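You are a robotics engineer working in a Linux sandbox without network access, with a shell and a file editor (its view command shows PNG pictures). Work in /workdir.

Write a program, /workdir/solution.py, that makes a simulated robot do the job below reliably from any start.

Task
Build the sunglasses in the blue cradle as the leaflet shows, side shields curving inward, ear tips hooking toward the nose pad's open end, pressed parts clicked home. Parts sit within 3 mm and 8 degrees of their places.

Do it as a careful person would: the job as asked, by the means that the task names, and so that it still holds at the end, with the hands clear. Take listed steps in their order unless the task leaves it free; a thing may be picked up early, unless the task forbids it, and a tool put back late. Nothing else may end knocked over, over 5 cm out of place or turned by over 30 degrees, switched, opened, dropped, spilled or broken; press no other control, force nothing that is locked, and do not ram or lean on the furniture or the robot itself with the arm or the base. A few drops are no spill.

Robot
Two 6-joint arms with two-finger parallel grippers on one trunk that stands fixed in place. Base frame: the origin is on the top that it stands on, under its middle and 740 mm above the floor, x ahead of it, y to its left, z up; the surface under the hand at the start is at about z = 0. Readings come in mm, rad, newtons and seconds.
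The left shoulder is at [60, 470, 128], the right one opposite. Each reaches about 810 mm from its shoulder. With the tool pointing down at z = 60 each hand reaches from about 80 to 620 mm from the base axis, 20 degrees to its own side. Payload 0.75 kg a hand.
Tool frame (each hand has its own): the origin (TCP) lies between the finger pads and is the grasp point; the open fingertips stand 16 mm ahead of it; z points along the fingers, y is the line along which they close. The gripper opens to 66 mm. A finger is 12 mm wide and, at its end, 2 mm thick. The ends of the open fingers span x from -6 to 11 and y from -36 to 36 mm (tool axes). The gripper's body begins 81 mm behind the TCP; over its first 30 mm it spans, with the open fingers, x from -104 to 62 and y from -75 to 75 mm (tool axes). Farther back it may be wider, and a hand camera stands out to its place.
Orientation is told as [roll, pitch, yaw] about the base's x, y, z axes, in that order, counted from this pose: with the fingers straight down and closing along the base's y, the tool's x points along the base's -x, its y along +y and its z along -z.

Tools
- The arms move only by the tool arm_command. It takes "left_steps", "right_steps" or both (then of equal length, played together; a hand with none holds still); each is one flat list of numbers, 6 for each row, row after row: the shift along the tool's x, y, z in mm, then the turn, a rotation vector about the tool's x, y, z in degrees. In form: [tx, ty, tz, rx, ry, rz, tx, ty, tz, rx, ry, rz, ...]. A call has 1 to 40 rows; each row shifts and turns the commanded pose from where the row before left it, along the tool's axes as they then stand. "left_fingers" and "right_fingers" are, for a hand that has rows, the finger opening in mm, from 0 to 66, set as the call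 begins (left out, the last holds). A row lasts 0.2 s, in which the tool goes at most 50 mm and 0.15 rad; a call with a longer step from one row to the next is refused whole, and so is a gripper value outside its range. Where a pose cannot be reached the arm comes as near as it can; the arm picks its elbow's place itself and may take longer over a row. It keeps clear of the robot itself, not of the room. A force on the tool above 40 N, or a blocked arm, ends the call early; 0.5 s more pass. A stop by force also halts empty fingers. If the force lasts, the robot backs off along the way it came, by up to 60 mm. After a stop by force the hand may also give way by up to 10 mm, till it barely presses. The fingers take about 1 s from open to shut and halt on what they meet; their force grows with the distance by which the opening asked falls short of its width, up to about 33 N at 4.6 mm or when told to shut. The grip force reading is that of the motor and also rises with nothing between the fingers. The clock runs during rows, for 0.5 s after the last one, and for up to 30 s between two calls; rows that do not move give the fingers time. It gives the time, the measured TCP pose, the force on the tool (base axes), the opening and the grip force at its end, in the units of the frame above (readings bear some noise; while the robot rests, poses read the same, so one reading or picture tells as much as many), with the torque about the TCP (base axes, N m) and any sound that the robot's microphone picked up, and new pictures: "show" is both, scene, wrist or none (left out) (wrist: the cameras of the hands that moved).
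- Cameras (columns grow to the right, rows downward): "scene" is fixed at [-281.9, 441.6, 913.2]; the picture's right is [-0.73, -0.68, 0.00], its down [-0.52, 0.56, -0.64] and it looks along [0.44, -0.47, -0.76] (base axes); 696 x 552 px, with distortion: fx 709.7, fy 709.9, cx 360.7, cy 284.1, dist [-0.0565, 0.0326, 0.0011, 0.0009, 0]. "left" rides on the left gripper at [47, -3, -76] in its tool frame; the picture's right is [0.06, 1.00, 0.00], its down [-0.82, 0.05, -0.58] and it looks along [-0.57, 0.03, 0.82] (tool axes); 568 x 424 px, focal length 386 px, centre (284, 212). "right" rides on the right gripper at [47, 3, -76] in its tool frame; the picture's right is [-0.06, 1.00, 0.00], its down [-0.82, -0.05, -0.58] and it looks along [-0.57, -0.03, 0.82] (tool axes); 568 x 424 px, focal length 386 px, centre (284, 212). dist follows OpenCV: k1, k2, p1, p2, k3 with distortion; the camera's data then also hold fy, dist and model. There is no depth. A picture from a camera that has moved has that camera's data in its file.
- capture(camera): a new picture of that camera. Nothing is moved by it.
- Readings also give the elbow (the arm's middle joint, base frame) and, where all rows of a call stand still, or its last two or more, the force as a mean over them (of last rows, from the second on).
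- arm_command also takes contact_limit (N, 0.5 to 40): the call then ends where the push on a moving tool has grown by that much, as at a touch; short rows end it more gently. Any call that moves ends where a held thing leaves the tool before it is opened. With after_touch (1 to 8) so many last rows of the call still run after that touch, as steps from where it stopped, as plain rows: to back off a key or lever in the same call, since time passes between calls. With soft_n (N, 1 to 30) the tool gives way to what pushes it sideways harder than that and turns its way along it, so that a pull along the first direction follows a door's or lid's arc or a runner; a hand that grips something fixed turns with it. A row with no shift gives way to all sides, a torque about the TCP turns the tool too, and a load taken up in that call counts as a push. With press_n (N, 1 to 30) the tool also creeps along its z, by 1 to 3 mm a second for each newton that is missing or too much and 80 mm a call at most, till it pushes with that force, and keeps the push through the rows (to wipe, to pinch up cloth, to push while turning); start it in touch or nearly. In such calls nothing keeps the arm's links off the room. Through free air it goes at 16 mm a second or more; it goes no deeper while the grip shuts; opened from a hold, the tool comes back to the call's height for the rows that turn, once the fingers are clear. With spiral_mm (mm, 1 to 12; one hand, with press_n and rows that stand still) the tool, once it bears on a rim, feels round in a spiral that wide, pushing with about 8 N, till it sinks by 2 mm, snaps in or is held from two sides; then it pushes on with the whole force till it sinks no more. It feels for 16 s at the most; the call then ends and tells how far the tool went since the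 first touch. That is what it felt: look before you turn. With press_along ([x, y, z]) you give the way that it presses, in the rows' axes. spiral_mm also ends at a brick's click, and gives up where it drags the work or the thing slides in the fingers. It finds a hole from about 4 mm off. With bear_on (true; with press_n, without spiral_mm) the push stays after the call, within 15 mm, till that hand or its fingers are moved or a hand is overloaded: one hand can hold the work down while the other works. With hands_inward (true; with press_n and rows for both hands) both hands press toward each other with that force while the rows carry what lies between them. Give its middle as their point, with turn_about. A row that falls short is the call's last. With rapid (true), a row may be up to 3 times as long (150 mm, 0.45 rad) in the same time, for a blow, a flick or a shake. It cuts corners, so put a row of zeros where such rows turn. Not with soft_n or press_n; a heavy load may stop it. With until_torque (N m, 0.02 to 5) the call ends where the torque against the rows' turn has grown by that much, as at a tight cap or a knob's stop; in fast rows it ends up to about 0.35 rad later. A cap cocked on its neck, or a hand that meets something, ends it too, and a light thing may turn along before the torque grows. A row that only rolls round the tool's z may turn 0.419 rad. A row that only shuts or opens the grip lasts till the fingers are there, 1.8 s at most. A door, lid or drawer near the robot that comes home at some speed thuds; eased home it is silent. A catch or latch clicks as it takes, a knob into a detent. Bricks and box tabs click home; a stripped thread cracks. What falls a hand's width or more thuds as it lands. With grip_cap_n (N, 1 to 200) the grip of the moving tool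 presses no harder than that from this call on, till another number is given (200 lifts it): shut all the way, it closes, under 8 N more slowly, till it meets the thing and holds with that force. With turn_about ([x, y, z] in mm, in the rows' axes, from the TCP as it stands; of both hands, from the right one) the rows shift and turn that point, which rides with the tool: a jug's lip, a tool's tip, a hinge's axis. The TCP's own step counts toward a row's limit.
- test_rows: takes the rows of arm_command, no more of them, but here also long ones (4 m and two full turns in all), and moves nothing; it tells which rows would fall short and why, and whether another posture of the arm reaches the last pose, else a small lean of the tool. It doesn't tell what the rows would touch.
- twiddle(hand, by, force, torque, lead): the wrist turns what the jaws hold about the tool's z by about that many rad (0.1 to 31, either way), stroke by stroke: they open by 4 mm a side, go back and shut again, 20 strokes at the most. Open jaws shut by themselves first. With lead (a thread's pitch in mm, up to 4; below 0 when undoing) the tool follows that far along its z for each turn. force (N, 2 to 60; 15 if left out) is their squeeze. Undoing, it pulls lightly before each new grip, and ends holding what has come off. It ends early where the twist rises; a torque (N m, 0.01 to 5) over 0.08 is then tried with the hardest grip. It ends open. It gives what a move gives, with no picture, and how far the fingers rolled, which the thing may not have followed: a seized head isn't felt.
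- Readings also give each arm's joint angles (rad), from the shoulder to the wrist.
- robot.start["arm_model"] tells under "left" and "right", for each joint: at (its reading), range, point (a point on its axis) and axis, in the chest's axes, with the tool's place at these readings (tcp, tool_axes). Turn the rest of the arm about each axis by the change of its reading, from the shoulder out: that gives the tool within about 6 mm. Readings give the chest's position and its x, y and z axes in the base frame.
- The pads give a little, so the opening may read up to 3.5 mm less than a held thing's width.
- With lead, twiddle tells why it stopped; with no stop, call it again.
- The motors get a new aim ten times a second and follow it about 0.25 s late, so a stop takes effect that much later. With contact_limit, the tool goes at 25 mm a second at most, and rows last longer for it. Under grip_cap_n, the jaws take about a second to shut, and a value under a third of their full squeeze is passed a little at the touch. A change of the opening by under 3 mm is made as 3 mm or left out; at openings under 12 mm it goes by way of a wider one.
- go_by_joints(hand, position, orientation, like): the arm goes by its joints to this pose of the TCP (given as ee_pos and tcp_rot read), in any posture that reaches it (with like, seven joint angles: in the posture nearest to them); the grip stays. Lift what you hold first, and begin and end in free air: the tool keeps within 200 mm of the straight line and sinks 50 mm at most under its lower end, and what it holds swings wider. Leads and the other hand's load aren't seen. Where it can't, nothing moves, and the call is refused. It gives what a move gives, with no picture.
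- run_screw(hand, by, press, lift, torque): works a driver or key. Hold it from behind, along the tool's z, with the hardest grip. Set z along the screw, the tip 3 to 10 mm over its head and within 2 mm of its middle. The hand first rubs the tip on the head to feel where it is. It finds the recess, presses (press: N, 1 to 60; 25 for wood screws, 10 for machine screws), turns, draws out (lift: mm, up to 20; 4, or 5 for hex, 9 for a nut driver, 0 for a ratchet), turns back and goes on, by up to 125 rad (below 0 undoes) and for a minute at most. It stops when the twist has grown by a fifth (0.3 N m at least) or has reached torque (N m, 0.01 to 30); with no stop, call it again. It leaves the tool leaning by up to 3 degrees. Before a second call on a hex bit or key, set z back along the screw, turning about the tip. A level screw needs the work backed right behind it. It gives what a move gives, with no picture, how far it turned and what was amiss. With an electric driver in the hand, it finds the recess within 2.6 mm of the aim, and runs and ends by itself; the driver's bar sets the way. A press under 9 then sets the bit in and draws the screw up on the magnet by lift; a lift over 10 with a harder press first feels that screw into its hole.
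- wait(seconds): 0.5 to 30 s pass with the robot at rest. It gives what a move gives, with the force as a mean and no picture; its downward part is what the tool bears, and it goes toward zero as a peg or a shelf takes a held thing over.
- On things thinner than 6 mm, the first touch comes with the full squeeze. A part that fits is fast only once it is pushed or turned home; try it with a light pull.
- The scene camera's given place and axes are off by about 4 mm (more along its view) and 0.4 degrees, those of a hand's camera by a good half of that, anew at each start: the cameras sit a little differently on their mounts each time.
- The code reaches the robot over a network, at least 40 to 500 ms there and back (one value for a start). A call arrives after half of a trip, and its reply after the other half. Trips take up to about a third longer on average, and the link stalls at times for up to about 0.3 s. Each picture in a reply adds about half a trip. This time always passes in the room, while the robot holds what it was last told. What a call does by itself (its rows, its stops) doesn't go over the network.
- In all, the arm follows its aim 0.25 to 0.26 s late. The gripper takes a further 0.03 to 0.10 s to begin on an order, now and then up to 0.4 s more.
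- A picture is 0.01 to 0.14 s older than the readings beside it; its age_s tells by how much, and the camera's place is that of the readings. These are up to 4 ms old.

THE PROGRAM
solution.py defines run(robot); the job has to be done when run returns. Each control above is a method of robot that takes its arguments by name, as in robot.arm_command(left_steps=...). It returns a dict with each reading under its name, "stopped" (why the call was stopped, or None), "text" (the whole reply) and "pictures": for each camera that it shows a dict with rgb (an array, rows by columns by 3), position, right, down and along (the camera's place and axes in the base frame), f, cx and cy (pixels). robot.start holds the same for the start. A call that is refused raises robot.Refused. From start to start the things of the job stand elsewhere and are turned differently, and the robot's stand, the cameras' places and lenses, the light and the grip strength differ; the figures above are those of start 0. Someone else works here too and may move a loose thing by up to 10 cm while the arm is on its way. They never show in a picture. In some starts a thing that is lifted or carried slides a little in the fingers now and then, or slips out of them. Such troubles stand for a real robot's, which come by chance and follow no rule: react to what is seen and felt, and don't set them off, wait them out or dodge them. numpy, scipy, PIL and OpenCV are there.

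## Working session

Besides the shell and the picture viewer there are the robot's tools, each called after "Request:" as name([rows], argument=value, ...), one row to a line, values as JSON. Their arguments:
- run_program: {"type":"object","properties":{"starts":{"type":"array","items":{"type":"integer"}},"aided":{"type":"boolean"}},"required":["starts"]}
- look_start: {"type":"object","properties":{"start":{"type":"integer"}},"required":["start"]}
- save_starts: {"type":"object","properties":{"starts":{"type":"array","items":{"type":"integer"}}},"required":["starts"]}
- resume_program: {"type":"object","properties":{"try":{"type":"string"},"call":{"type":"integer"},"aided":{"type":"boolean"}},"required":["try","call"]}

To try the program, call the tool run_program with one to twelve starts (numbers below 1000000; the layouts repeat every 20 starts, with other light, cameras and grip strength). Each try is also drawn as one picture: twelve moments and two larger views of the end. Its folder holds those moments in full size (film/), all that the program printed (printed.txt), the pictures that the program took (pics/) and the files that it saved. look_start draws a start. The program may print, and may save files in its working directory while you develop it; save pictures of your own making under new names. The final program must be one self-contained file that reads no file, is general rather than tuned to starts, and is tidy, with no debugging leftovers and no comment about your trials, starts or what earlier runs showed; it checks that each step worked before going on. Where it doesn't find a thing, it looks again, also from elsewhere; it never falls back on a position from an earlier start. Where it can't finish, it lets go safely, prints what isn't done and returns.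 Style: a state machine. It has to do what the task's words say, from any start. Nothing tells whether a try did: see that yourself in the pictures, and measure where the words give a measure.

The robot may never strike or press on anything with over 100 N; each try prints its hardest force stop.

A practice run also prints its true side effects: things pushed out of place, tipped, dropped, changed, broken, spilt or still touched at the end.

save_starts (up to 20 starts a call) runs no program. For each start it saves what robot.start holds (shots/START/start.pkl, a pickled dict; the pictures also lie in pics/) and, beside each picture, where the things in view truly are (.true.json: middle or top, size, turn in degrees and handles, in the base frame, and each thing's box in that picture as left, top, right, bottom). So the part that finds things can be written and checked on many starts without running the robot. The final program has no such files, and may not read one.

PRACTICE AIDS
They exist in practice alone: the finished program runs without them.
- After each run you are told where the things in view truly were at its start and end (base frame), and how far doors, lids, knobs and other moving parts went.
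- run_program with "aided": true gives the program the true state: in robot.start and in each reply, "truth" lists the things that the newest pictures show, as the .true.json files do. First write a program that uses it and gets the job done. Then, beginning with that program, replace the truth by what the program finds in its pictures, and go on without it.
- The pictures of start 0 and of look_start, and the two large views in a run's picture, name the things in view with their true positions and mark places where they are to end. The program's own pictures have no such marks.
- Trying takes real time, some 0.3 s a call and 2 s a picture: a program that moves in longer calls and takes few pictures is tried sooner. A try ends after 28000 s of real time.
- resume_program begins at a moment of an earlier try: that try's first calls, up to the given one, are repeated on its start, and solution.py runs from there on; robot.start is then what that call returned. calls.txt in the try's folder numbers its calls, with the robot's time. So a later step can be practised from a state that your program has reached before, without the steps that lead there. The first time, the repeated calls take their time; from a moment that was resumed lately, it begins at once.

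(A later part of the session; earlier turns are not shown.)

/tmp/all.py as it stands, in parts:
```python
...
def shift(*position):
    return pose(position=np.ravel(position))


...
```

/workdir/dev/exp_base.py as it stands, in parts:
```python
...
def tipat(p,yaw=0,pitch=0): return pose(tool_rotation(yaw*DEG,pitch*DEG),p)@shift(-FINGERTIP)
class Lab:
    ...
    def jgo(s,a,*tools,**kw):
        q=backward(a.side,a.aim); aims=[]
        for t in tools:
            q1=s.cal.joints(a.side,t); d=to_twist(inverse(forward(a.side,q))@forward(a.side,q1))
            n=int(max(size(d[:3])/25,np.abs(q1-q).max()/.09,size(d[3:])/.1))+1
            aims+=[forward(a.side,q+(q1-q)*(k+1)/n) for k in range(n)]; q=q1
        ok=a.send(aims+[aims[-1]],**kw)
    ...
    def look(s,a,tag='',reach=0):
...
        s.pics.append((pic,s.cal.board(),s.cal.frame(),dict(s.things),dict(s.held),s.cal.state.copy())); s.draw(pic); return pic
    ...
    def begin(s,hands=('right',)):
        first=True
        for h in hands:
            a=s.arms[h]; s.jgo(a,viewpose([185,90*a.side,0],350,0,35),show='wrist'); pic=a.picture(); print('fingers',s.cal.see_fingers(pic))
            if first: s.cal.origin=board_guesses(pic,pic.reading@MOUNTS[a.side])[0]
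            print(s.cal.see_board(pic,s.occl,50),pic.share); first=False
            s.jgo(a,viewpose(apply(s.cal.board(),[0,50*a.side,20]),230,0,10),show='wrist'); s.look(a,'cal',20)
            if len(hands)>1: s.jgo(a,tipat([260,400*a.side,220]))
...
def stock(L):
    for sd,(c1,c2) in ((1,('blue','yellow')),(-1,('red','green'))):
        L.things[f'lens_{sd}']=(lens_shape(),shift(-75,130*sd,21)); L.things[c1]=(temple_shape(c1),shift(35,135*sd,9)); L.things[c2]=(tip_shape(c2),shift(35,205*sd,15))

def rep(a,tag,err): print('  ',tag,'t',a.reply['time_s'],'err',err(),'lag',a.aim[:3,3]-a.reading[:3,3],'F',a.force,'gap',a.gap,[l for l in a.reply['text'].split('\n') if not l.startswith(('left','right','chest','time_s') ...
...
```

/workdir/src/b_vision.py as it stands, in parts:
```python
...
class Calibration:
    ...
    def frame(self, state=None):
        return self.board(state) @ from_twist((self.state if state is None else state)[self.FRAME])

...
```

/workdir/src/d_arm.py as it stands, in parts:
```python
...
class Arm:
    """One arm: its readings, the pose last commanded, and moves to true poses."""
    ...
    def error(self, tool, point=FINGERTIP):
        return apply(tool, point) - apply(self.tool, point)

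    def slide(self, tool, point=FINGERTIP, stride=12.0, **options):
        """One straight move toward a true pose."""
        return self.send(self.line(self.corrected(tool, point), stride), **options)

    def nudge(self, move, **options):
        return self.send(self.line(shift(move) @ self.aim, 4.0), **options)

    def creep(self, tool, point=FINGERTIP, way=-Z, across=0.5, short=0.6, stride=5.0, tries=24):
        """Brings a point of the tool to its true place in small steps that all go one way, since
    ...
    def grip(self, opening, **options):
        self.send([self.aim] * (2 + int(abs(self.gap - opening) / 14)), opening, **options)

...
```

```bash
cd /workdir && cat src/c_fit.py src/d_arm.py
```

```text
# ---------------------------------------------------------------- parts in pictures

@dataclass
class View:
    """A picture, its camera's pose, and the other things that may show in it."""
    picture: Picture
    camera: np.ndarray
    others: list

    def edges(self, shape, placed):
        scene = seen_from(self.camera, [(shape, placed), *self.others])
        return self.picture.edges(scene, 0), scene[0][1]

    def behind(self, pixels):
        """The depth, the point and the material of the other things at these pixels."""
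        rays = self.picture.rays(pixels)
        depth, _, material, _ = cast(seen_from(self.camera, self.others), rays)
        return depth, apply(self.camera, rays * depth[:, None]), material


class Evidence:
    """What the colours of a view say for and against a shape's silhouette, round about a pose."""

    def __init__(self, view, shape, placed, slack):
        picture, self.shape, self.view = view.picture, shape, inverse(view.camera)
        self.picture, points = picture, apply(self.view @ placed, shape.vertices)
        pixels, depth = picture.project(points), max(points[:, 2].mean(), 30)
        limit, margin = (picture.width, picture.height), slack * picture.focal / depth
        self.corner = np.clip(pixels.min(0) - margin, 0, np.subtract(limit, 4)).astype(int)
        far = np.clip(pixels.max(0) + margin, self.corner + 4, limit).astype(int)
        self.step = 1 + int(np.prod(far - self.corner) > 150 ** 2)
        window = np.s_[self.corner[1]:far[1]:self.step, self.corner[0]:far[0]:self.step]
        v, u = np.mgrid[window]
        met, spots, materials = view.behind(np.c_[u.ravel(), v.ravel()])
        materials = materials.reshape(u.shape)
        nearer = (met < points[:, 2].max()) & (spots[:, 2] > apply(placed, shape.vertices)[:, 2].min() + 3)
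        self.weights = picture.likeness(shape.material, window, materials)
        self.weights = (self.weights + cv2.dilate(self.weights, np.ones((3, 3)))) / 2
        self.weights[grown(nearer.reshape(u.shape), 1) & (self.weights < 0)] = 0
        self.weights[grown(look_alike(materials, shape.material), 1)] = 0
        self.ends = np.cumsum([len(corners) for corners in shape.corners])[:-1]
        outline = cv2.morphologyEx(self.covered(placed), cv2.MORPH_GRADIENT, np.ones((2, 2)))
        self.unit = 6 / max(outline.sum(), 60)

    def covered(self, placed):
        pixels = self.picture.project(apply(self.view @ placed, self.shape.vertices))
        pixels = np.round((pixels - self.corner) / self.step * 8).astype(np.int32)
        mask = np.zeros(self.weights.shape, np.uint8)
        for solid in np.split(pixels, self.ends):
            cv2.fillConvexPoly(mask, cv2.convexHull(solid), 1, shift=3)
        return mask

    def score(self, placed):
        return self.unit * float(np.vdot(self.weights, self.covered(placed)))

    def filled(self, placed):
        """The share of the silhouette that has the shape's colour, of what can be judged."""
        weights = self.weights[self.covered(placed) > 0]
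        return np.maximum(weights, 0).sum() / max(np.abs(weights).sum(), 10)


def spread_about(spreads, axes=np.eye(4)):
    """The root of the covariance of a twist, from spreads along other axes (their pose in the part)."""
    carry = np.kron(np.eye(2), axes[:3, :3])
    carry[:3, 3:] = np.cross(axes[:3, 3], axes[:3, :3].T).T
    return carry * np.asarray(spreads)


def search(evidence, guess, spread, rounds=14, count=40):
    """The pose near a guess whose silhouettes the colours bear out best, by an evolving sample."""
    def merit(u):
        return sum(e.score(guess @ from_twist(spread @ u)) for e in evidence) - 0.5 * u @ u

    random = np.random.default_rng(0)
    mean, covariance, best = np.zeros(6), np.eye(6), (merit(np.zeros(6)), np.zeros(6))
    ranks = np.log(count // 4 + 0.5) - np.log(np.arange(count // 4) + 1)
    ranks /= ranks.sum()
    for _ in range(rounds):
        samples = mean + random.standard_normal((count, 6)) @ np.linalg.cholesky(covariance).T
        merits = np.array([merit(u) for u in samples])
        order = np.argsort(-merits)[:len(ranks)]
        if merits[order[0]] > best[0]:
            best = merits[order[0]], samples[order[0]]
        steps = samples[order] - mean
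        mean, covariance = mean + ranks @ steps, 0.45 * covariance + 0.55 * (steps.T * ranks) @ steps
    return best[0], guess @ from_twist(spread @ best[1])


def refine(shape, guess, spread, views, start=None, radii=(4, 3, 2, 2, 2)):
    """Fits a shape's edges to the views, held near a guess by its spread."""
    placed, information = guess if start is None else start, np.linalg.inv(spread @ spread.T)
    for radius in radii:
        matrix, vector = information.copy(), -information @ to_twist(inverse(guess) @ placed)
        for view in views:
            edges, seen = view.edges(shape, placed)
            if len(edges.points) > 3:
                more = view.picture.equations(edges, seen, radius)
                matrix, vector = matrix + more[0], vector + more[1]
        placed = placed @ from_twist(np.linalg.solve(matrix, vector))
    return placed


def agreement(shape, placed, views, within=1.0, inner=False):
    """The share of a shape's outline, or of its inner edges, that the views show in its place."""
    agreed = []
    for view in views:
        edges, seen = view.edges(shape, placed)
        agreed += list(view.picture.agreement(edges.where(edges.outline != inner), seen, within))
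    return sum(agreed) / max(len(agreed), 15)


def lying(shape, face, yaw, middle, floor):
    """The pose of a shape that lies on one of its sides."""
    placed = pose(turn(yaw * Z) @ turn_between(face, -Z), middle) @ shift(-shape.middle)
    return shift(0, 0, floor - apply(placed, shape.vertices)[:, 2].min()) @ placed


def best_of(scored, count):
    return sorted(scored, key=lambda entry: -entry[0])[:count]


def recognise(shape, middle, floor, views):
    """Fits a shape that lies somehow near a point. Gives the poses that explain the views, the best first."""
    evidence = [Evidence(view, shape, shift(middle - shape.middle), shape.radius + 6) for view in views]
    spread = spread_about([4, 4, 3, 0.25, 0.25, 0.25], shift(shape.middle))
    starts = []
    for face in shape.resting_faces():
        poses = [lying(shape, face, yaw, middle, floor) for yaw in np.arange(0, 360, 30) * DEG]
        starts += best_of([search(evidence, placed, spread * 0.6, 4, 16) for placed in poses], 2)
    starts = best_of([search(evidence, placed, spread, 10, 32) for _, placed in starts], 4)
    flips = [turned_about(shape.middle, np.pi * axis) for axis in (0 * X, X, Y, Z)]
    starts += [search(evidence, starts[0][1] @ flip, spread * 0.5, 6, 24) for flip in flips]
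    found = []
    for _, start in starts:
        placed = refine(shape, start, spread, views)
        merit = (sum(e.score(placed) for e in evidence) / len(views), agreement(shape, placed, views),
                 agreement(shape, placed, views, inner=True), min(e.filled(placed) for e in evidence))
        found.append((merit, placed))
    return sorted(found, key=lambda scored: -(scored[0][0] / 10 + scored[0][1] + 0.5 * scored[0][2]))


# ---------------------------------------------------------------- arms

class Trouble(Exception):
    """A step did not work; the state machine tries it again."""


class Arm:
    """One arm: its readings, the pose last commanded, and moves to true poses."""

    def __init__(self, robot, name, calibration):
        self.robot, self.name, self.calibration = robot, name, calibration
        self.side = 1 if name == 'left' else -1
        self.take(robot.start)
        self.aim = self.reading

    def take(self, reply):
        roll, pitch, yaw = reply[self.name + '_tcp_rot']
        rotation = turn(yaw * Z) @ turn(pitch * Y) @ turn(roll * X) @ TOOL_DOWN
        self.reading = pose(rotation, reply[self.name + '_ee_pos'])
        self.gap = reply[self.name + '_finger_gap']
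        self.force = np.array(reply[self.name + '_force'], float)
        self.reply = reply

    @property
    def tool(self):
        return self.calibration.tool(self.side, self.reading)

    def reading_at(self, tool):
        return forward(self.side, self.calibration.joints(self.side, tool))

    def send(self, aims, opening=None, **options):
        """Plays one row for each commanded pose; tells whether all were played."""
        for first in range(0, len(aims), 40):
            rows, aim = [], self.aim
            for target in aims[first:first + 40]:
                rows += list(to_twist(inverse(aim) @ target) / [1, 1, 1, DEG, DEG, DEG])
                aim = target
            options[self.name + '_steps'] = [round(float(value), 4) for value in rows]
            if opening is not None:
                options[self.name + '_fingers'] = float(opening)
            try:
                self.take(self.robot.arm_command(**options))
            except self.robot.Refused as refusal:
                raise Trouble(f'a move was refused: {refusal}') from refusal
            if self.reply['stopped'] or 'as far as the arm can' in self.reply['text']:
                self.aim = self.reading
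                return False
            self.aim = aim
        return True

    def line(self, aim, stride=25.0):
        """Commanded poses along a straight line."""
        move = to_twist(inverse(self.aim) @ aim)
        count = int(max(size(move[:3]) / stride, size(move[3:]) / 0.12)) + 1
        return [blend(self.aim, aim, (k + 1) / count) for k in range(count)]

    def corrected(self, tool, point=FINGERTIP, gain=1.0):
        """The commanded pose that takes out what is missing to a true pose, at a point of the tool."""
        target = self.reading_at(tool)
        missing = turn_vector(target[:3, :3] @ self.reading[:3, :3].T)
        missing *= 0.7 if size(missing) < 1.5 * DEG else 1.0
        return (shift(gain * (apply(target, point) - apply(self.reading, point)))
                @ turned_about(apply(self.aim, point), missing) @ self.aim)

    def error(self, tool, point=FINGERTIP):
        return apply(tool, point) - apply(self.tool, point)

    def slide(self, tool, point=FINGERTIP, stride=12.0, **options):
        """One straight move toward a true pose."""
        return self.send(self.line(self.corrected(tool, point), stride), **options)

    def nudge(self, move, **options):
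        return self.send(self.line(shift(move) @ self.aim, 4.0), **options)

    def creep(self, tool, point=FINGERTIP, way=-Z, across=0.5, short=0.6, stride=5.0, tries=24):
        """Brings a point of the tool to its true place in small steps that all go one way, since
        the joints stick when they turn back; each step also takes out what is missing across."""
        for _ in range(tries):
            error = self.error(tool, point)
            ahead = error @ way
            aside = error - ahead * way
            if ahead < short and size(aside) < across:
                return True
            step = np.clip(0.6 * ahead, 0.5, stride) * (ahead > short)
            if not self.nudge(step * way + 0.75 * aside * (size(aside) > 0.6 * across)):
                break
            V and print('   creep',self.error(tool,point),'lag',self.aim[:3,3]-self.reading[:3,3],'F',self.force)
        return False

    def grip(self, opening, **options):
        self.send([self.aim] * (2 + int(abs(self.gap - opening) / 14)), opening, **options)

    def picture(self):
        """A picture from this hand's camera, with the readings that belong to it."""
        if self.name not in (self.reply.get('pictures') or {}):
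            self.send([self.aim], show='wrist')
        return Picture(self.reply['pictures'].pop(self.name), self.side, self.reading, self.gap)
```

```bash
cd /workdir && cat dev/exp_base.py dev/e8.py dev/lib.py mk.sh
```

```text
import pickle, time
import builtins,re
_log=open('log.txt','w',buffering=1)
def print(*a,**k): builtins.print(re.sub(r'\[ ','[',re.sub(' +',' ',' '.join(map(str,a)))),file=_log,**k)
np.set_printoptions(precision=2,suppress=True,linewidth=200)
def overlay(pic,scene,name,ks=None):
    im=cv2.resize(np.ascontiguousarray(pic.rgb),None,fx=2,fy=2,interpolation=cv2.INTER_CUBIC)
    for k in (ks if ks is not None else range(len(scene))):
        e=pic.edges(scene,k)
        for p,o in zip(pic.project(apply(scene[k][1],e.points)),e.outline):
            cv2.circle(im,tuple(int(v) for v in ((p+.5)*2-.5)*16),12,(255,0,255) if o else (0,255,0),-1,cv2.LINE_AA,4)
    cv2.imwrite(name+'.jpg',im[::-1,::-1,::-1],[1,92])
def viewpose(target,dist,yaw,pitch):
    R=tool_rotation(yaw*DEG,pitch*DEG); return pose(R,np.array(target)-R@(MOUNTS[1][:3,3]*[1,0,1]+MOUNTS[1][:3,2]*[1,0,1]*dist))
def tipat(p,yaw=0,pitch=0): return pose(tool_rotation(yaw*DEG,pitch*DEG),p)@shift(-FINGERTIP)
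class Lab:
    def __init__(s,robot):
        s.robot=robot; s.cal=Calibration(); s.arms={h:Arm(robot,h,s.cal) for h in('left','right')}; s.n=0; s.things={}; s.held={}; s.pics=[]
    def occl(s,tool,board): return [(sh,board@M) for sh,M in s.things.values()]+[(sh,tool@M) for sh,M in s.held.values()]
    def jgo(s,a,*tools,**kw):
        q=backward(a.side,a.aim); aims=[]
        for t in tools:
            q1=s.cal.joints(a.side,t); d=to_twist(inverse(forward(a.side,q))@forward(a.side,q1))
            n=int(max(size(d[:3])/25,np.abs(q1-q).max()/.09,size(d[3:])/.1))+1
            aims+=[forward(a.side,q+(q1-q)*(k+1)/n) for k in range(n)]; q=q1
        ok=a.send(aims+[aims[-1]],**kw)
    def say(s,a,tag):
        t=a.reply['text']; extra=[l for l in t.split('\n') if not l.startswith(('left','right','chest','time_s'))]
        print(f"{tag:12s} t={a.reply['time_s']} tip {apply(inverse(s.cal.frame())@a.tool,FINGERTIP)} lag {a.aim[:3,3]-a.reading[:3,3]} F {a.force} gap {a.gap} gf {a.reply[a.name+'_grasp_force']}",a.reply['stopped'] or '',extra or '')
    def truth(s,a,key):
        a.send([a.aim],show='wrist')
        for t in a.reply.get('truth',[]):
            if key in t['name']: print('   truth',t)
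    def look(s,a,tag='',reach=0):
        pic=a.picture(); ok=s.cal.see_board(pic,s.occl,reach); s.n+=1; pic.name=f'o{s.n:03d}_{tag}'
        print('look',pic.name,ok,round(pic.share,2),'board',s.cal.board()[:2,3],'frame',s.cal.state[42:44])
        s.pics.append((pic,s.cal.board(),s.cal.frame(),dict(s.things),dict(s.held),s.cal.state.copy())); s.draw(pic); return pic
    def statics(s,pic): return [(BOARD,s.cal.board()),(FRAME,s.cal.frame()),*fingers_at(pic.tool,pic.gap),(TABLE,np.eye(4))]
    def draw(s,pic): overlay(pic,seen_from(pic.camera,s.statics(pic)+s.occl(pic.tool,s.cal.board())),pic.name)
    def fit(s,pic,key,spread,search_=True):
        held=key in s.held; D=s.held if held else s.things; sh,M=D.pop(key); par=pic.tool if held else s.cal.board()
        v=View(pic,pic.camera,s.statics(pic)+s.occl(pic.tool,s.cal.board()))
        axes=inverse(M)@shift(FINGERTIP-[0,0,5]) if held else np.eye(4); sp=spread_about(spread,axes)
        ev=Evidence(v,sh,par@M,12); S=search([ev],par@M,sp)[1]
        N=refine(sh,par@M,sp,[v],S); D[key]=(sh,inverse(par)@N); s.draw(pic)
        d=lambda N:to_twist(inverse(axes)@inverse(M)@inverse(par)@N@axes)*[1,1,1,57,57,57]
        print('  fit',key,'search',d(S),'change',d(N),'in frame',to_twist(inverse(s.cal.frame())@N)*[1,1,1,57,57,57],'agree %.2f filled %.2f'%(agreement(sh,N,[v]),ev.filled(N))); return D[key][1]
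    def begin(s,hands=('right',)):
        first=True
        for h in hands:
            a=s.arms[h]; s.jgo(a,viewpose([185,90*a.side,0],350,0,35),show='wrist'); pic=a.picture(); print('fingers',s.cal.see_fingers(pic))
            if first: s.cal.origin=board_guesses(pic,pic.reading@MOUNTS[a.side])[0]
            print(s.cal.see_board(pic,s.occl,50),pic.share); first=False
            s.jgo(a,viewpose(apply(s.cal.board(),[0,50*a.side,20]),230,0,10),show='wrist'); s.look(a,'cal',20)
            if len(hands)>1: s.jgo(a,tipat([260,400*a.side,220]))
    def save(s): pickle.dump([({k:v for k,v in vars(p).items() if k!='smooth'},b,f,{k:v[1] for k,v in t.items()},{k:v[1] for k,v in h.items()},x) for p,b,f,t,h,x in s.pics],open('pics.pkl','wb'))


V=0
def heard(a): return [l for l in a.reply['text'].split('\n') if l.startswith('heard')]
def pick(L,a,key,grasp,opening,spread,cap=200,rise=30):
    cal=L.cal; g=lambda z:shift(0,0,z)@cal.board()@L.things[key][1]@grasp
    up=a.tool.copy(); up[2,3]=max(up[2,3],g(130)[2,3])
    L.jgo(a,up,g(130),opening=opening); L.jgo(a,g(60),show='wrist'); pic=L.look(a,key); L.fit(pic,key,spread)
    a.slide(g(20)); pic=L.look(a,key); L.fit(pic,key,spread)
    print(a.creep(g(0),across=.7,short=1)); a.grip(0,grip_cap_n=cap); a.send([a.aim]*4); L.say(a,'shut')
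    sh,M=L.things.pop(key); L.held[key]=(sh,inverse(a.tool)@cal.board()@M)
    pic=L.look(a,'shut'); L.fit(pic,key,[1,1,1,.04,.03,.04])
    global V; V=0; a.creep(shift(0,0,rise)@a.tool,way=Z,across=3,short=5,stride=4); V=0
    a.slide(shift(0,0,25)@a.tool); L.say(a,'lift'); pic=L.look(a,'lift'); L.fit(pic,key,[1.5,.5,1.5,.02,.07,.02])
def place(L,a,key,goal,mouth,opening,high=100,press=30,then=None):
    cal=L.cal; t=lambda z:cal.frame()@shift(0,0,z)@goal@inverse(L.held[key][1]); P=lambda:L.held[key][1][:3,3]
    up=a.tool.copy(); up[2,3]=max(up[2,3],t(high)[2,3])
    L.jgo(a,up,t(high),t(mouth+35)); a.slide(t(mouth+20),P()); L.say(a,'over'); pic=L.look(a,'over'); L.fit(pic,key,[1,.3,1,.02,.04,.01])
    a.slide(t(mouth+12),P()); a.creep(t(mouth+6),P(),across=1.,short=1.5); pic=L.look(a,'near'); L.fit(pic,key,[.5,.3,.5,.02,.02,.01])
    print(a.creep(t(mouth+2),P()))
    for k in range(70):
        e=a.error(t(0),P()); inside=-e[2]<mouth-3
        a.nudge([*(e[:2]*(.5 if a.force[2]<10 else 0)),-(3 if inside else 1.5)])
        if -e[2]<20: print('   step err',a.error(t(0),P()),'lag',a.aim[:3,3]-a.reading[:3,3],'F',a.force,'gap',a.gap,heard(a),a.reply['stopped'] or '')
        if heard(a) or a.force[2]>(press if inside else 14) or a.reply['stopped']: break
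    if then: then(a,lambda:a.error(t(0),P()))
    pic=L.look(a,'in'); L.fit(pic,key,[.5,.3,2,.03,.03,.01])
    sh,M=L.held.pop(key); L.things[key]=(sh,inverse(cal.board())@pic.tool@M)
    a.send(a.line(blend(a.aim,a.reading,.8),4)); L.say(a,'relax'); a.grip(opening,grip_cap_n=200); L.say(a,'open'); cal.after_contact()
    a.creep(shift(0,0,15)@a.tool,way=Z,across=3,short=5,stride=4)
    a.slide(shift(0,0,30)@a.tool); pic=L.look(a,'left'); L.fit(pic,key,[1,1,2,.03,.03,.02]); L.truth(a,key.split('_')[0])
    a.slide(shift(0,0,70)@a.tool)
def from_truth(L,robot,name,near,shape,y0=-30):
    t=min((t for t in robot.start['truth'] if name in t['name']),key=lambda t:size(np.array(t['centre'][:2])-near))
    return shift(-195,-y0,0)@pose(turn((t['yaw']+90)*DEG*Z),t['centre'])@shift(-shape.middle)
def stock(L):
    for sd,(c1,c2) in ((1,('blue','yellow')),(-1,('red','green'))):
        L.things[f'lens_{sd}']=(lens_shape(),shift(-75,130*sd,21)); L.things[c1]=(temple_shape(c1),shift(35,135*sd,9)); L.things[c2]=(tip_shape(c2),shift(35,205*sd,15))

def rep(a,tag,err): print('  ',tag,'t',a.reply['time_s'],'err',err(),'lag',a.aim[:3,3]-a.reading[:3,3],'F',a.force,'gap',a.gap,[l for l in a.reply['text'].split('\n') if not l.startswith(('left','right','chest','time_s'))],a.reply['stopped'] or '')
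def pressn(forces,rows=6,**kw):
    def go(a,err):
        for n in forces:
            a.send([a.aim]*rows,press_n=n,press_along=list(a.aim[:3,:3].T@-Z),**kw); rep(a,f'press_n {n}',err)
            if heard(a): break
        a.send([a.aim]*2); rep(a,'after',err); a.aim=a.reading
    return go
def run(robot):
    L=Lab(robot); stock(L); L.begin(('right','left')); a=L.arms['right']; b=L.arms['left']; cal=L.cal
    sh=shield_shape(); L.things['shield']=(sh,from_truth(L,robot,'shield',[132,35],sh)); L.things['shield_b']=(sh,from_truth(L,robot,'shield',[260,64],sh))
    sh=nose_shape(); L.things['nose']=(sh,from_truth(L,robot,'nose',[132,35],sh))
    pick(L,b,'nose',tipat([0,0,4]),26,[2,2,.3,.02,.02,.1],8,10); place(L,b,'nose',shift(7.5,0,23.3),6.4,22,110,11)
    t=lambda z:cal.frame()@tipat([7.5,0,z]); b.grip(0); L.jgo(b,t(70)); b.slide(t(50)); L.look(b,'topress'); b.creep(t(38),across=.7)
    pressn([10,16,22,26,30,30])(b,lambda:b.error(t(34.3))); b.slide(shift(0,0,50)@b.tool,opening=40); pic=L.look(b,'pressed'); L.fit(pic,'nose',[1,1,2,.03,.03,.05]); L.truth(b,'nose')
    L.jgo(b,shift(0,0,100)@b.tool,tipat([260,400,220]))
    pick(L,a,'red',tipat([0,0,34],90,-10),28,[2,2,.2,.04,.04,.1]); place(L,a,'red',shift(4,66,20),10,28,60,8,pressn([10,14,18,22,26,30])); L.jgo(a,tipat([260,-400,220]))
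    pick(L,b,'shield',tipat([0,0,10],180),26,[2,2,.2,.01,.01,.1],200,10); place(L,b,'shield',shift(4,66,30)@pose(turn(np.pi*Z)),91,26,130,9,pressn([10,20,30]))
    pick(L,b,'yellow',tipat([0,0,8],180),28,[1,1,.2,.02,.02,.05],200,16); place(L,b,'yellow',shift(4,66,106),15,28,60,9,pressn([8,12,16,20,25,30]))
    L.save()
import glob,pickle,sys,time,types
_src=''.join(open(f).read() for f in sorted(glob.glob('/workdir/src/[a-f]_*.py')))
exec(compile(_src,'/tmp/all.py','exec'),globals()); open('/tmp/all.py','w').write(_src)
np.set_printoptions(precision=2,suppress=True,linewidth=200)
def load(s):
    out,truth=pickle.load(open(f'/workdir/data/d{s}.pkl','rb')); pics=[]
    for d in out:
        p=Picture(dict(rgb=d['rgb'],f=d['f'],cx=d['c'][0]+.5,cy=d['c'][1]+.5),d['side'],d['reading'],d['gap'])
        p.tool,p.camera,p.board,p.frame,p.tag,p.at=d['tool'],d['camera'],d['board'],d['frame'],d['tag'],d.get('at'); pics.append(p)
    return pics,truth
def overlay(pic,scene,ks=None,z=2):
    im=cv2.resize(np.ascontiguousarray(pic.rgb),None,fx=z,fy=z,interpolation=cv2.INTER_CUBIC)
    for k in (ks if ks is not None else range(len(scene))):
        e=pic.edges(scene,k)
        for p,o in zip(pic.project(apply(scene[k][1],e.points)),e.outline):
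            cv2.circle(im,tuple(int(v) for v in ((p+.5)*z-.5)*16),12,(255,0,255) if o else (0,255,0),-1,cv2.LINE_AA,4)
    return im
def tile(ims,cols,name):
    h=max(i.shape[0] for i in ims); w=max(i.shape[1] for i in ims); rows=-(-len(ims)//cols)
    W=np.zeros((h*rows,w*cols,3),np.uint8)
    for k,i in enumerate(ims): W[h*(k//cols):h*(k//cols)+i.shape[0],w*(k%cols):w*(k%cols)+i.shape[1]]=i
    cv2.imwrite(name,W[...,::-1],[1,90])
def label(im,t):
    im=np.ascontiguousarray(im); cv2.putText(im,str(t),(3,12),0,.42,(255,255,0),1,cv2.LINE_AA); return im
def stored(B):
    sc=[]
    for sd,(c1,c2) in ((1,('blue','yellow')),(-1,('red','green'))):
        sc+=[(lens_shape(),B@shift(-75,130*sd,21)),(temple_shape(c1),B@shift(35,135*sd,9)),(tip_shape(c2),B@shift(35,205*sd,15))]
    return sc
def replay(pics):
    cal=Calibration()
    for k,p in enumerate(pics):
        if p.tag=='s0':
            cal.see_fingers(p)
            if k==0: cal.origin=board_guesses(p,p.reading@MOUNTS[p.side])[0]
        ok=cal.see_board(p,lambda t,b:stored(b),dict(s0=50,s1=30).get(p.tag,20)); p.board,p.frame=cal.board(),cal.frame()
    return cal
cd /workdir; cat src/[a-d]_*.py dev/exp_base.py $1 > solution.py; python3 -m py_compile solution.py
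```

View /workdir/start0/pics/000_scene.png

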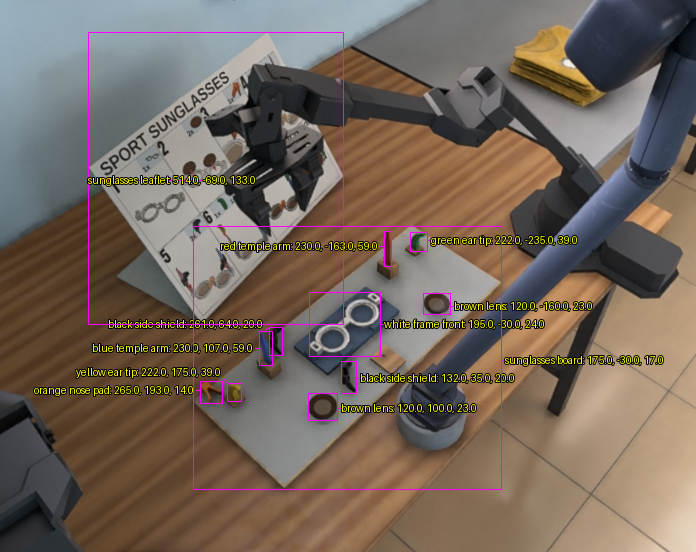

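```bash
cd /workdir && ls runs/019_start0 && cut -c1-220 runs/019_start0/log.txt | tail -75
```

```text
calls.txt
film
film.png
log.txt
o001_cal.jpg
o002_cal.jpg
o003_nose.jpg
o004_nose.jpg
o005_shut.jpg
o006_lift.jpg
o007_over.jpg
o008_near.jpg
o009_in.jpg
o010_left.jpg
o011_topress.jpg
o012_pressed.jpg
o013_red.jpg
o014_red.jpg
o015_shut.jpg
o016_lift.jpg
o017_over.jpg
o018_near.jpg
o019_in.jpg
o020_left.jpg
o021_shield.jpg
o022_shield.jpg
o023_shut.jpg
o024_lift.jpg
o025_over.jpg
o026_near.jpg
o027_in.jpg
o028_left.jpg
o029_yellow.jpg
o030_yellow.jpg
o031_shut.jpg
o032_lift.jpg
o033_over.jpg
o034_near.jpg
o035_in.jpg
o036_left.jpg
pics
pics.pkl
printed.txt
solution.py
 fit shield search [0.39 -0. 0.02 -0.01 -0.07 -0.01] change [0.15 0.11 -0.08 -0.13 -0.01 0.05] in frame [-61.14 67.8 8.62 -0.27 0.37 139.01] agree 0.95 filled 1.00
True
shut t=224.8 tip [-61.59 69.2 11.67] lag [1.1 -3.37 16.98] F [0.9 -9.6 -0.5] gap 10.1 gf 32.7 
look o023_shut True 0.77 board [194.29 -28.61] frame [-0.05 0.45]
 fit shield search [0.26 0.69 0.01 0.44 0.72 0.33] change [0.45 0.77 0.12 0.96 1.04 0.06] in frame [-61.07 68.67 8.75 1.38 0.99 138.93] agree 0.75 filled 1.00
lift t=231.7 tip [-60.91 69.71 42.22] lag [0.66 -5.72 27.37] F [0.1 0. -8.6] gap 10.1 gf 33.3 
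look o024_lift True 0.84 board [194.45 -28.69] frame [-0.05 0.46]
 fit shield search [0.08 0.08 0.08 0.11 -0.45 -0.15] change [-0.11 0.06 0.34 -0.28 -0.96 -0.28] in frame [-60.77 69.15 39.33 0.91 0.1 139.14] agree 0.82 filled 1.00
over t=237.7 tip [2.84 66.54 144.97] lag [2.88 -2.76 13.28] F [-3.3 10.1 -1.3] gap 10.1 gf 33.2 
look o025_over True 0.85 board [194.34 -27.53] frame [-0.09 0.42]
 fit shield search [0.06 0. 0.19 0.1 -0.18 0.03] change [0.03 -0.06 0.01 -0.49 -0.07 0.12] in frame [2.76 65.28 141.98 -0.11 -1.58 178.93] agree 0.76 filled 0.98
look o026_near True 0.89 board [194.43 -27.43] frame [-0.12 0.4 ]
 fit shield search [0.04 0.01 0.09 0.05 -0.1 -0.04] change [0.03 0.01 0.01 -0.08 -0.1 -0.12] in frame [4.39 65.64 124.85 -0.04 0.67 -178.46] agree 0.76 filled 0.99
True
 step err [0.33 -0.01 -16.03] lag [-0.5 -0.34 10.21] F [0.2 -1. 5.5] gap 10.1 [] 
 step err [0.33 0.4 -13.22] lag [-0.34 0.06 10.01] F [0.9 -2.3 4.4] gap 10.1 [] 
 step err [0.51 -0.34 -9.43] lag [0.03 -0.44 10.81] F [1.2 -2.7 4.6] gap 10.1 [] 
 step err [0.46 -0.3 -6.86] lag [0.18 -0.51 10.41] F [0.8 -1. 5.1] gap 10.1 [] 
 step err [0.17 0.21 -3.26] lag [0.11 -0.15 11.01] F [0.7 -2.4 4.8] gap 10.1 [] 
 step err [0.48 0.09 -0.87] lag [0.5 -0.15 10.41] F [0.9 -3.2 4.6] gap 10.1 [] 
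 step err [0.38 0.07 0.83] lag [0.63 -0.11 9.11] F [1.3 -2.1 7.4] gap 10.1 [] 
 step err [0.23 1.25 0.87] lag [0.73 1.03 6.11] F [1.4 -4.3 12.2] gap 10.1 [] 
 press_n 10 t 282.2 err [0.23 1.59 0.89] lag [0.73 1.33 6.11] F [2. -6.2 14.8] gap 10.1 [] 
 press_n 20 t 284.2 err [0.08 1.92 1.04] lag [0.63 1.53 6.21] F [-1.1 3.1 23.4] gap 10.1 [] 
 press_n 30 t 286.1 err [-0.63 2.47 2.8 ] lag [-0.07 1.93 7.91] F [-1.9 6.2 33.9] gap 10.1 [] 
 after t 287.3 err [-0.77 2.5 2.92] lag [-0.17 1.93 8.01] F [-1.7 6.9 32.3] gap 10.1 [] 
look o027_in True 0.96 board [193.05 -28.12] frame [0.35 -0.53]
 fit shield search [-0.01 0.04 -0.77 0.58 -0.39 -0.12] change [0.34 0.03 -2.08 -0.98 0.65 -0.03] in frame [4.84 65.5 29.08 0.31 -1.27 -177.95] agree 0.70 filled 0.93
relax t=289.7 tip [4.38 65.37 30.51] lag [0. 0.02 0.02] F [-2.4 7.4 31.1] gap 10.1 gf 33.0 
open t=292.1 tip [4.58 65.77 30.71] lag [-0.2 -0.38 -0.18] F [-0.8 -1. 0.8] gap 26.1 gf 0.0 
look o028_left True 0.74 board [193. -27.89] frame [0.66 -0.14]
 fit shield search [-0.86 -0.57 1.18 0.48 -0.47 -0. ] change [-1.52 -0.82 0.58 1.13 -3.05 -0.64] in frame [5.49 66.03 29.65 -4.42 -3.1 -178.07] agree 0.76 filled 0.97
 truth {'name': 'black side shield', 'centre': [203.0, 32.0, 42.0], 'size': [18.0, 49.0, 22.0], 'yaw': 89.0, 'tilt': 4, 'foot_top_z': [29.0, 55.0]}
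 truth {'name': 'black side shield', 'centre': [261.0, 63.0, 20.0], 'size': [18.0, 49.0, 22.0], 'yaw': 46.0, 'tilt': 0, 'foot_top_z': [9.0, 31.0]}
look o029_yellow True 0.93 board [193.8 -28.86] frame [0.65 -0.15]
 fit yellow search [0.22 0.07 -0.02 0.54 -0.01 -0.46] change [0.08 0.04 -0.03 0.48 0.39 -0.67] in frame [30.25 205.85 14.73 0.48 0.39 0.49] agree 0.79 filled 1.00
look o030_yellow True 0.96 board [193.8 -29.01] frame [0.65 -0.15]
 fit yellow search [0.02 0.11 0.03 0.12 -0.02 -0.24] change [0.01 0.12 0.18 0.09 -0.11 0.09] in frame [30.26 205.97 14.91 0.57 0.28 0.58] agree 0.97 filled 1.00
True
shut t=344.4 tip [29.07 206.06 18.31] lag [0.83 -2.84 20.91] F [3.4 -5.1 -1. ] gap 8.2 gf 33.5 
look o031_shut True 0.96 board [193.75 -29.09] frame [0.65 -0.15]
 fit yellow search [-0.19 -0.05 -0.57 1.38 -0.18 1.24] change [-0.47 0.04 -0.89 0.77 -0.63 0.34] in frame [30.15 206.31 15.89 1.37 0.83 0.16] agree 0.92 filled 1.00
lift t=352.6 tip [30.55 206.23 56.09] lag [3.17 -6.17 27.9 ] F [0.1 0.5 -7.3] gap 8.2 gf 33.2 
look o032_lift True 0.93 board [193.27 -26.56] frame [0.65 -0.15]
 fit yellow search [0.36 -0.03 -0.06 0.32 -0.84 0.45] change [-0.12 -0.01 -0.09 0.03 0.42 -0.26] in frame [33.05 203.02 53.83 2.25 0.94 0.11] agree 0.90 filled 1.00
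over t=358.1 tip [4.61 63.3 135.49] lag [-2.58 1.41 30.27] F [3.9 -16.6 3. ] gap 8.2 gf 33.1 
look o033_over True 0.67 board [192.62 -25.27] frame [-1.31 -1.09]
 fit yellow search [0.21 -0.02 0.16 0.19 -0.15 0.11] change [0.25 0.02 -0.15 -0.04 0.08 -0.29] in frame [6.89 63.13 130.46 0.86 0.74 1.08] agree 0.67 filled 1.00
look o034_near True 0.67 board [192.65 -25.36] frame [-1.34 -1.07]
 fit yellow search [0.03 -0.02 0.12 0.08 -0.1 0.03] change [0.04 -0. -0.05 -0.01 -0.25 -0.13] in frame [3.23 66.4 127.37 -0.41 0.26 0.22] agree 0.65 filled 1.00
True
 step err [0.02 -0.36 -16.75] lag [-1.11 -2.07 26. ] F [-1.5 2.9 -0.8] gap 8.2 [] 
 step err [0.01 -0.26 -16.85] lag [-1.1 -2.15 24.4 ] F [-1.4 6.4 -0.7] gap 8.2 [] 
 step err [0.11 0.18 -16.83] lag [-1. -1.88 22.9 ] F [-0.2 4.2 -0.5] gap 8.2 [] 
 step err [-0.21 1.61 -16.69] lag [-1.24 -0.49 21.5 ] F [0.3 -3. 2.8] gap 8.2 [] 
 step err [-0.36 2.13 -16.59] lag [-1.45 0.82 20.1 ] F [1.4 -4.4 4.6] gap 8.2 [] 
 step err [-0.25 1.37 -14.7 ] lag [-1.53 1.18 20.5 ] F [3. -9.4 7.1] gap 8.2 [] 
 step err [0.66 0.96 -14.38] lag [-0.75 1.37 19.3 ] F [3.9 -13. 9.7] gap 8.2 [] 
 step err [0.72 0.99 -14.25] lag [-0.32 1.74 17.9 ] F [3.3 -12. 11.7] gap 8.2 [] 
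 step err [0.62 1.12 -14.24] lag [-0.42 1.84 16.4 ] F [2.6 -11.1 11.8] gap 8.2 [] 
 step err [0.38 1.58 -14.03] lag [-0.62 2.24 15.1 ] F [3.8 -8.9 14.4] gap 8.2 [] 
 press_n 8 t 387.2 err [0.49 1.6 -12.22] lag [-0.52 2.24 16.9 ] F [1.4 -7.3 14. ] gap 8.2 [] 
 press_n 12 t 389.2 err [-0.25 2.35 -12.18] lag [-1.22 2.84 16.9 ] F [2.7 -8.3 17.2] gap 8.2 [] 
 press_n 16 t 391.2 err [-0.76 2.84 -12.14] lag [-1.62 3.14 16.9 ] F [1.1 -7.5 21.1] gap 8.2 [] 
 press_n 20 t 393.1 err [-1.85 4.13 -12.09] lag [-2.62 4.24 16.9 ] F [2.4 -6.3 25.8] gap 8.2 [] 
 press_n 25 t 395.1 err [-2.39 5.32 -12.15] lag [-3.12 5.24 16.8 ] F [2.4 -8. 32.6] gap 8.2 [] 
 press_n 30 t 397.0 err [-3.2 6.52 -11.91] lag [-3.82 6.24 17. ] F [1.7 -7.2 37.2] gap 8.2 [] 
 after t 398.2 err [-3.3 6.52 -11.91] lag [-3.92 6.24 17. ] F [2.5 -5.8 36.1] gap 8.2 [] 
look o035_in False 0.42 board [192.65 -25.36] frame [-1.34 -1.07]
 fit yellow search [0.05 -0.02 0.19 0.07 -0.11 0.06] change [-0.02 -0.11 -0.21 0.17 -1.35 0.22] in frame [7.16 59.62 118.29 -5.06 -0.18 -0.23] agree 0.71 filled 0.99
relax t=400.7 tip [6.35 59.8 120.3 ] lag [0.1 0. 0. ] F [1.1 -3.6 34.5] gap 8.2 gf 33.3 
open t=402.3 tip [1.47 67.55 93.75] lag [4.5 -6.6 26.9] F [-1. -1.3 5.4] gap 28.1 gf 0.0 
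look o036_left True 0.69 board [192.99 -23.73] frame [-2.99 -2.57]
 fit yellow search [-0.32 -0.08 -2.57 0.56 0.23 -0.41] change [-0.39 0.35 0.58 -0.35 -0.03 0.08] in frame [6.02 61.84 118.83 -5.41 -0.3 2.01] agree 0.05 filled 0.00
 truth {'name': 'yellow ear tip', 'centre': [175.0, 7.0, 30.0], 'size': [9.0, 30.0, 48.0], 'yaw': -170.0, 'tilt': 76, 'foot_top_z': [17.0, 43.0]}
```

```bash
cd /workdir && cat > dev/e9.py <<'EOF'
REC=[]
_send=Arm.send
def send(s,aims,*a,**k):
    r=_send(s,aims,*a,**k)
    REC.append((s.side,s.aim.copy(),s.reading.copy(),np.array(s.reply[s.name+'_joint angles']),s.force.copy(),np.array(s.reply[s.name+'_wrist_torque']),s.reply['time_s'])); return r
Arm.send=send
def run(robot):
    L=Lab(robot); stock(L); L.begin(('right','left')); cal=L.cal
    for a,p,yaw,pitch in ((L.arms['right'],[-20,0,17],0,0),(L.arms['left'],[-20,0,17],0,0),(L.arms['left'],[-20,0,17],90,15)):
        t=lambda z:shift(0,0,z)@cal.frame()@tipat(p,yaw,pitch); a.grip(0); L.jgo(a,t(120),t(40)); a.slide(t(15)); L.look(a,'x'); a.creep(t(3))
        REC.append('press')
        for k in range(14):
            a.nudge([0,0,-1.5]); rep(a,'p',lambda:a.error(t(0)))
            if a.force[2]>25: break
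        for k in range(14):
            a.nudge([0,0,1.5]); rep(a,'u',lambda:a.error(t(0)))
        REC.append('end')
        L.jgo(a,t(120),tipat([260,400*a.side,220]))
    pickle.dump(REC,open('rec.pkl','wb'))
EOF
sh mk.sh dev/e9.py
```

```text
(no output)
```

Request:
run_program(starts=[0], aided=true)

```text
start 0: the program ran to its end; ended at 173 s after 124 calls; force stops 0; side effects: none; picture: runs/020_start0/film.png
truly, at the start (base frame, mm): black side shield middle [132.0, 35.0, 20.0], turned 50.0 degrees; black side shield middle [261.0, 64.0, 20.0], turned 47.0 degrees; brown lens middle [120.0, 100.0, 23.0], turned -90.0 degrees; red temple arm middle [230.0, -163.0, 59.0], turned -90.0 degrees; yellow ear tip middle [222.0, 175.0, 39.0], turned -90.0 degrees; brown lens middle [120.0, -160.0, 23.0], turned -90.0 degrees; blue temple arm middle [230.0, 107.0, 59.0], turned -90.0 degrees; green ear tip middle [222.0, -235.0, 39.0], turned -90.0 degrees; orange nose pad middle [265.0, 193.0, 14.0], turned -91.0 degrees; white frame front middle [195.0, -30.0, 24.0], turned -90.0 degrees; sunglasses board middle [175.0, -30.0, 17.0], turned -90.0 degrees; sunglasses leaflet middle [514.0, -69.0, 133.0], turned -79.0 degrees
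truly, at the end (base frame, mm): black side shield middle [132.0, 35.0, 20.0], turned 50.0 degrees; black side shield middle [261.0, 64.0, 20.0], turned 47.0 degrees; brown lens middle [120.0, 100.0, 23.0], turned -90.0 degrees; red temple arm middle [230.0, -163.0, 59.0], turned -90.0 degrees; yellow ear tip middle [222.0, 175.0, 39.0], turned -90.0 degrees; brown lens middle [120.0, -160.0, 23.0], turned -90.0 degrees; blue temple arm middle [230.0, 107.0, 59.0], turned -90.0 degrees; green ear tip middle [222.0, -235.0, 39.0], turned -90.0 degrees; orange nose pad middle [265.0, 193.0, 14.0], turned -91.0 degrees; white frame front middle [195.0, -30.0, 24.0], turned -90.0 degrees; sunglasses leaflet middle [514.0, -69.0, 133.0], turned -79.0 degrees; sunglasses board middle [175.0, -30.0, 17.0], turned -90.0 degrees
```

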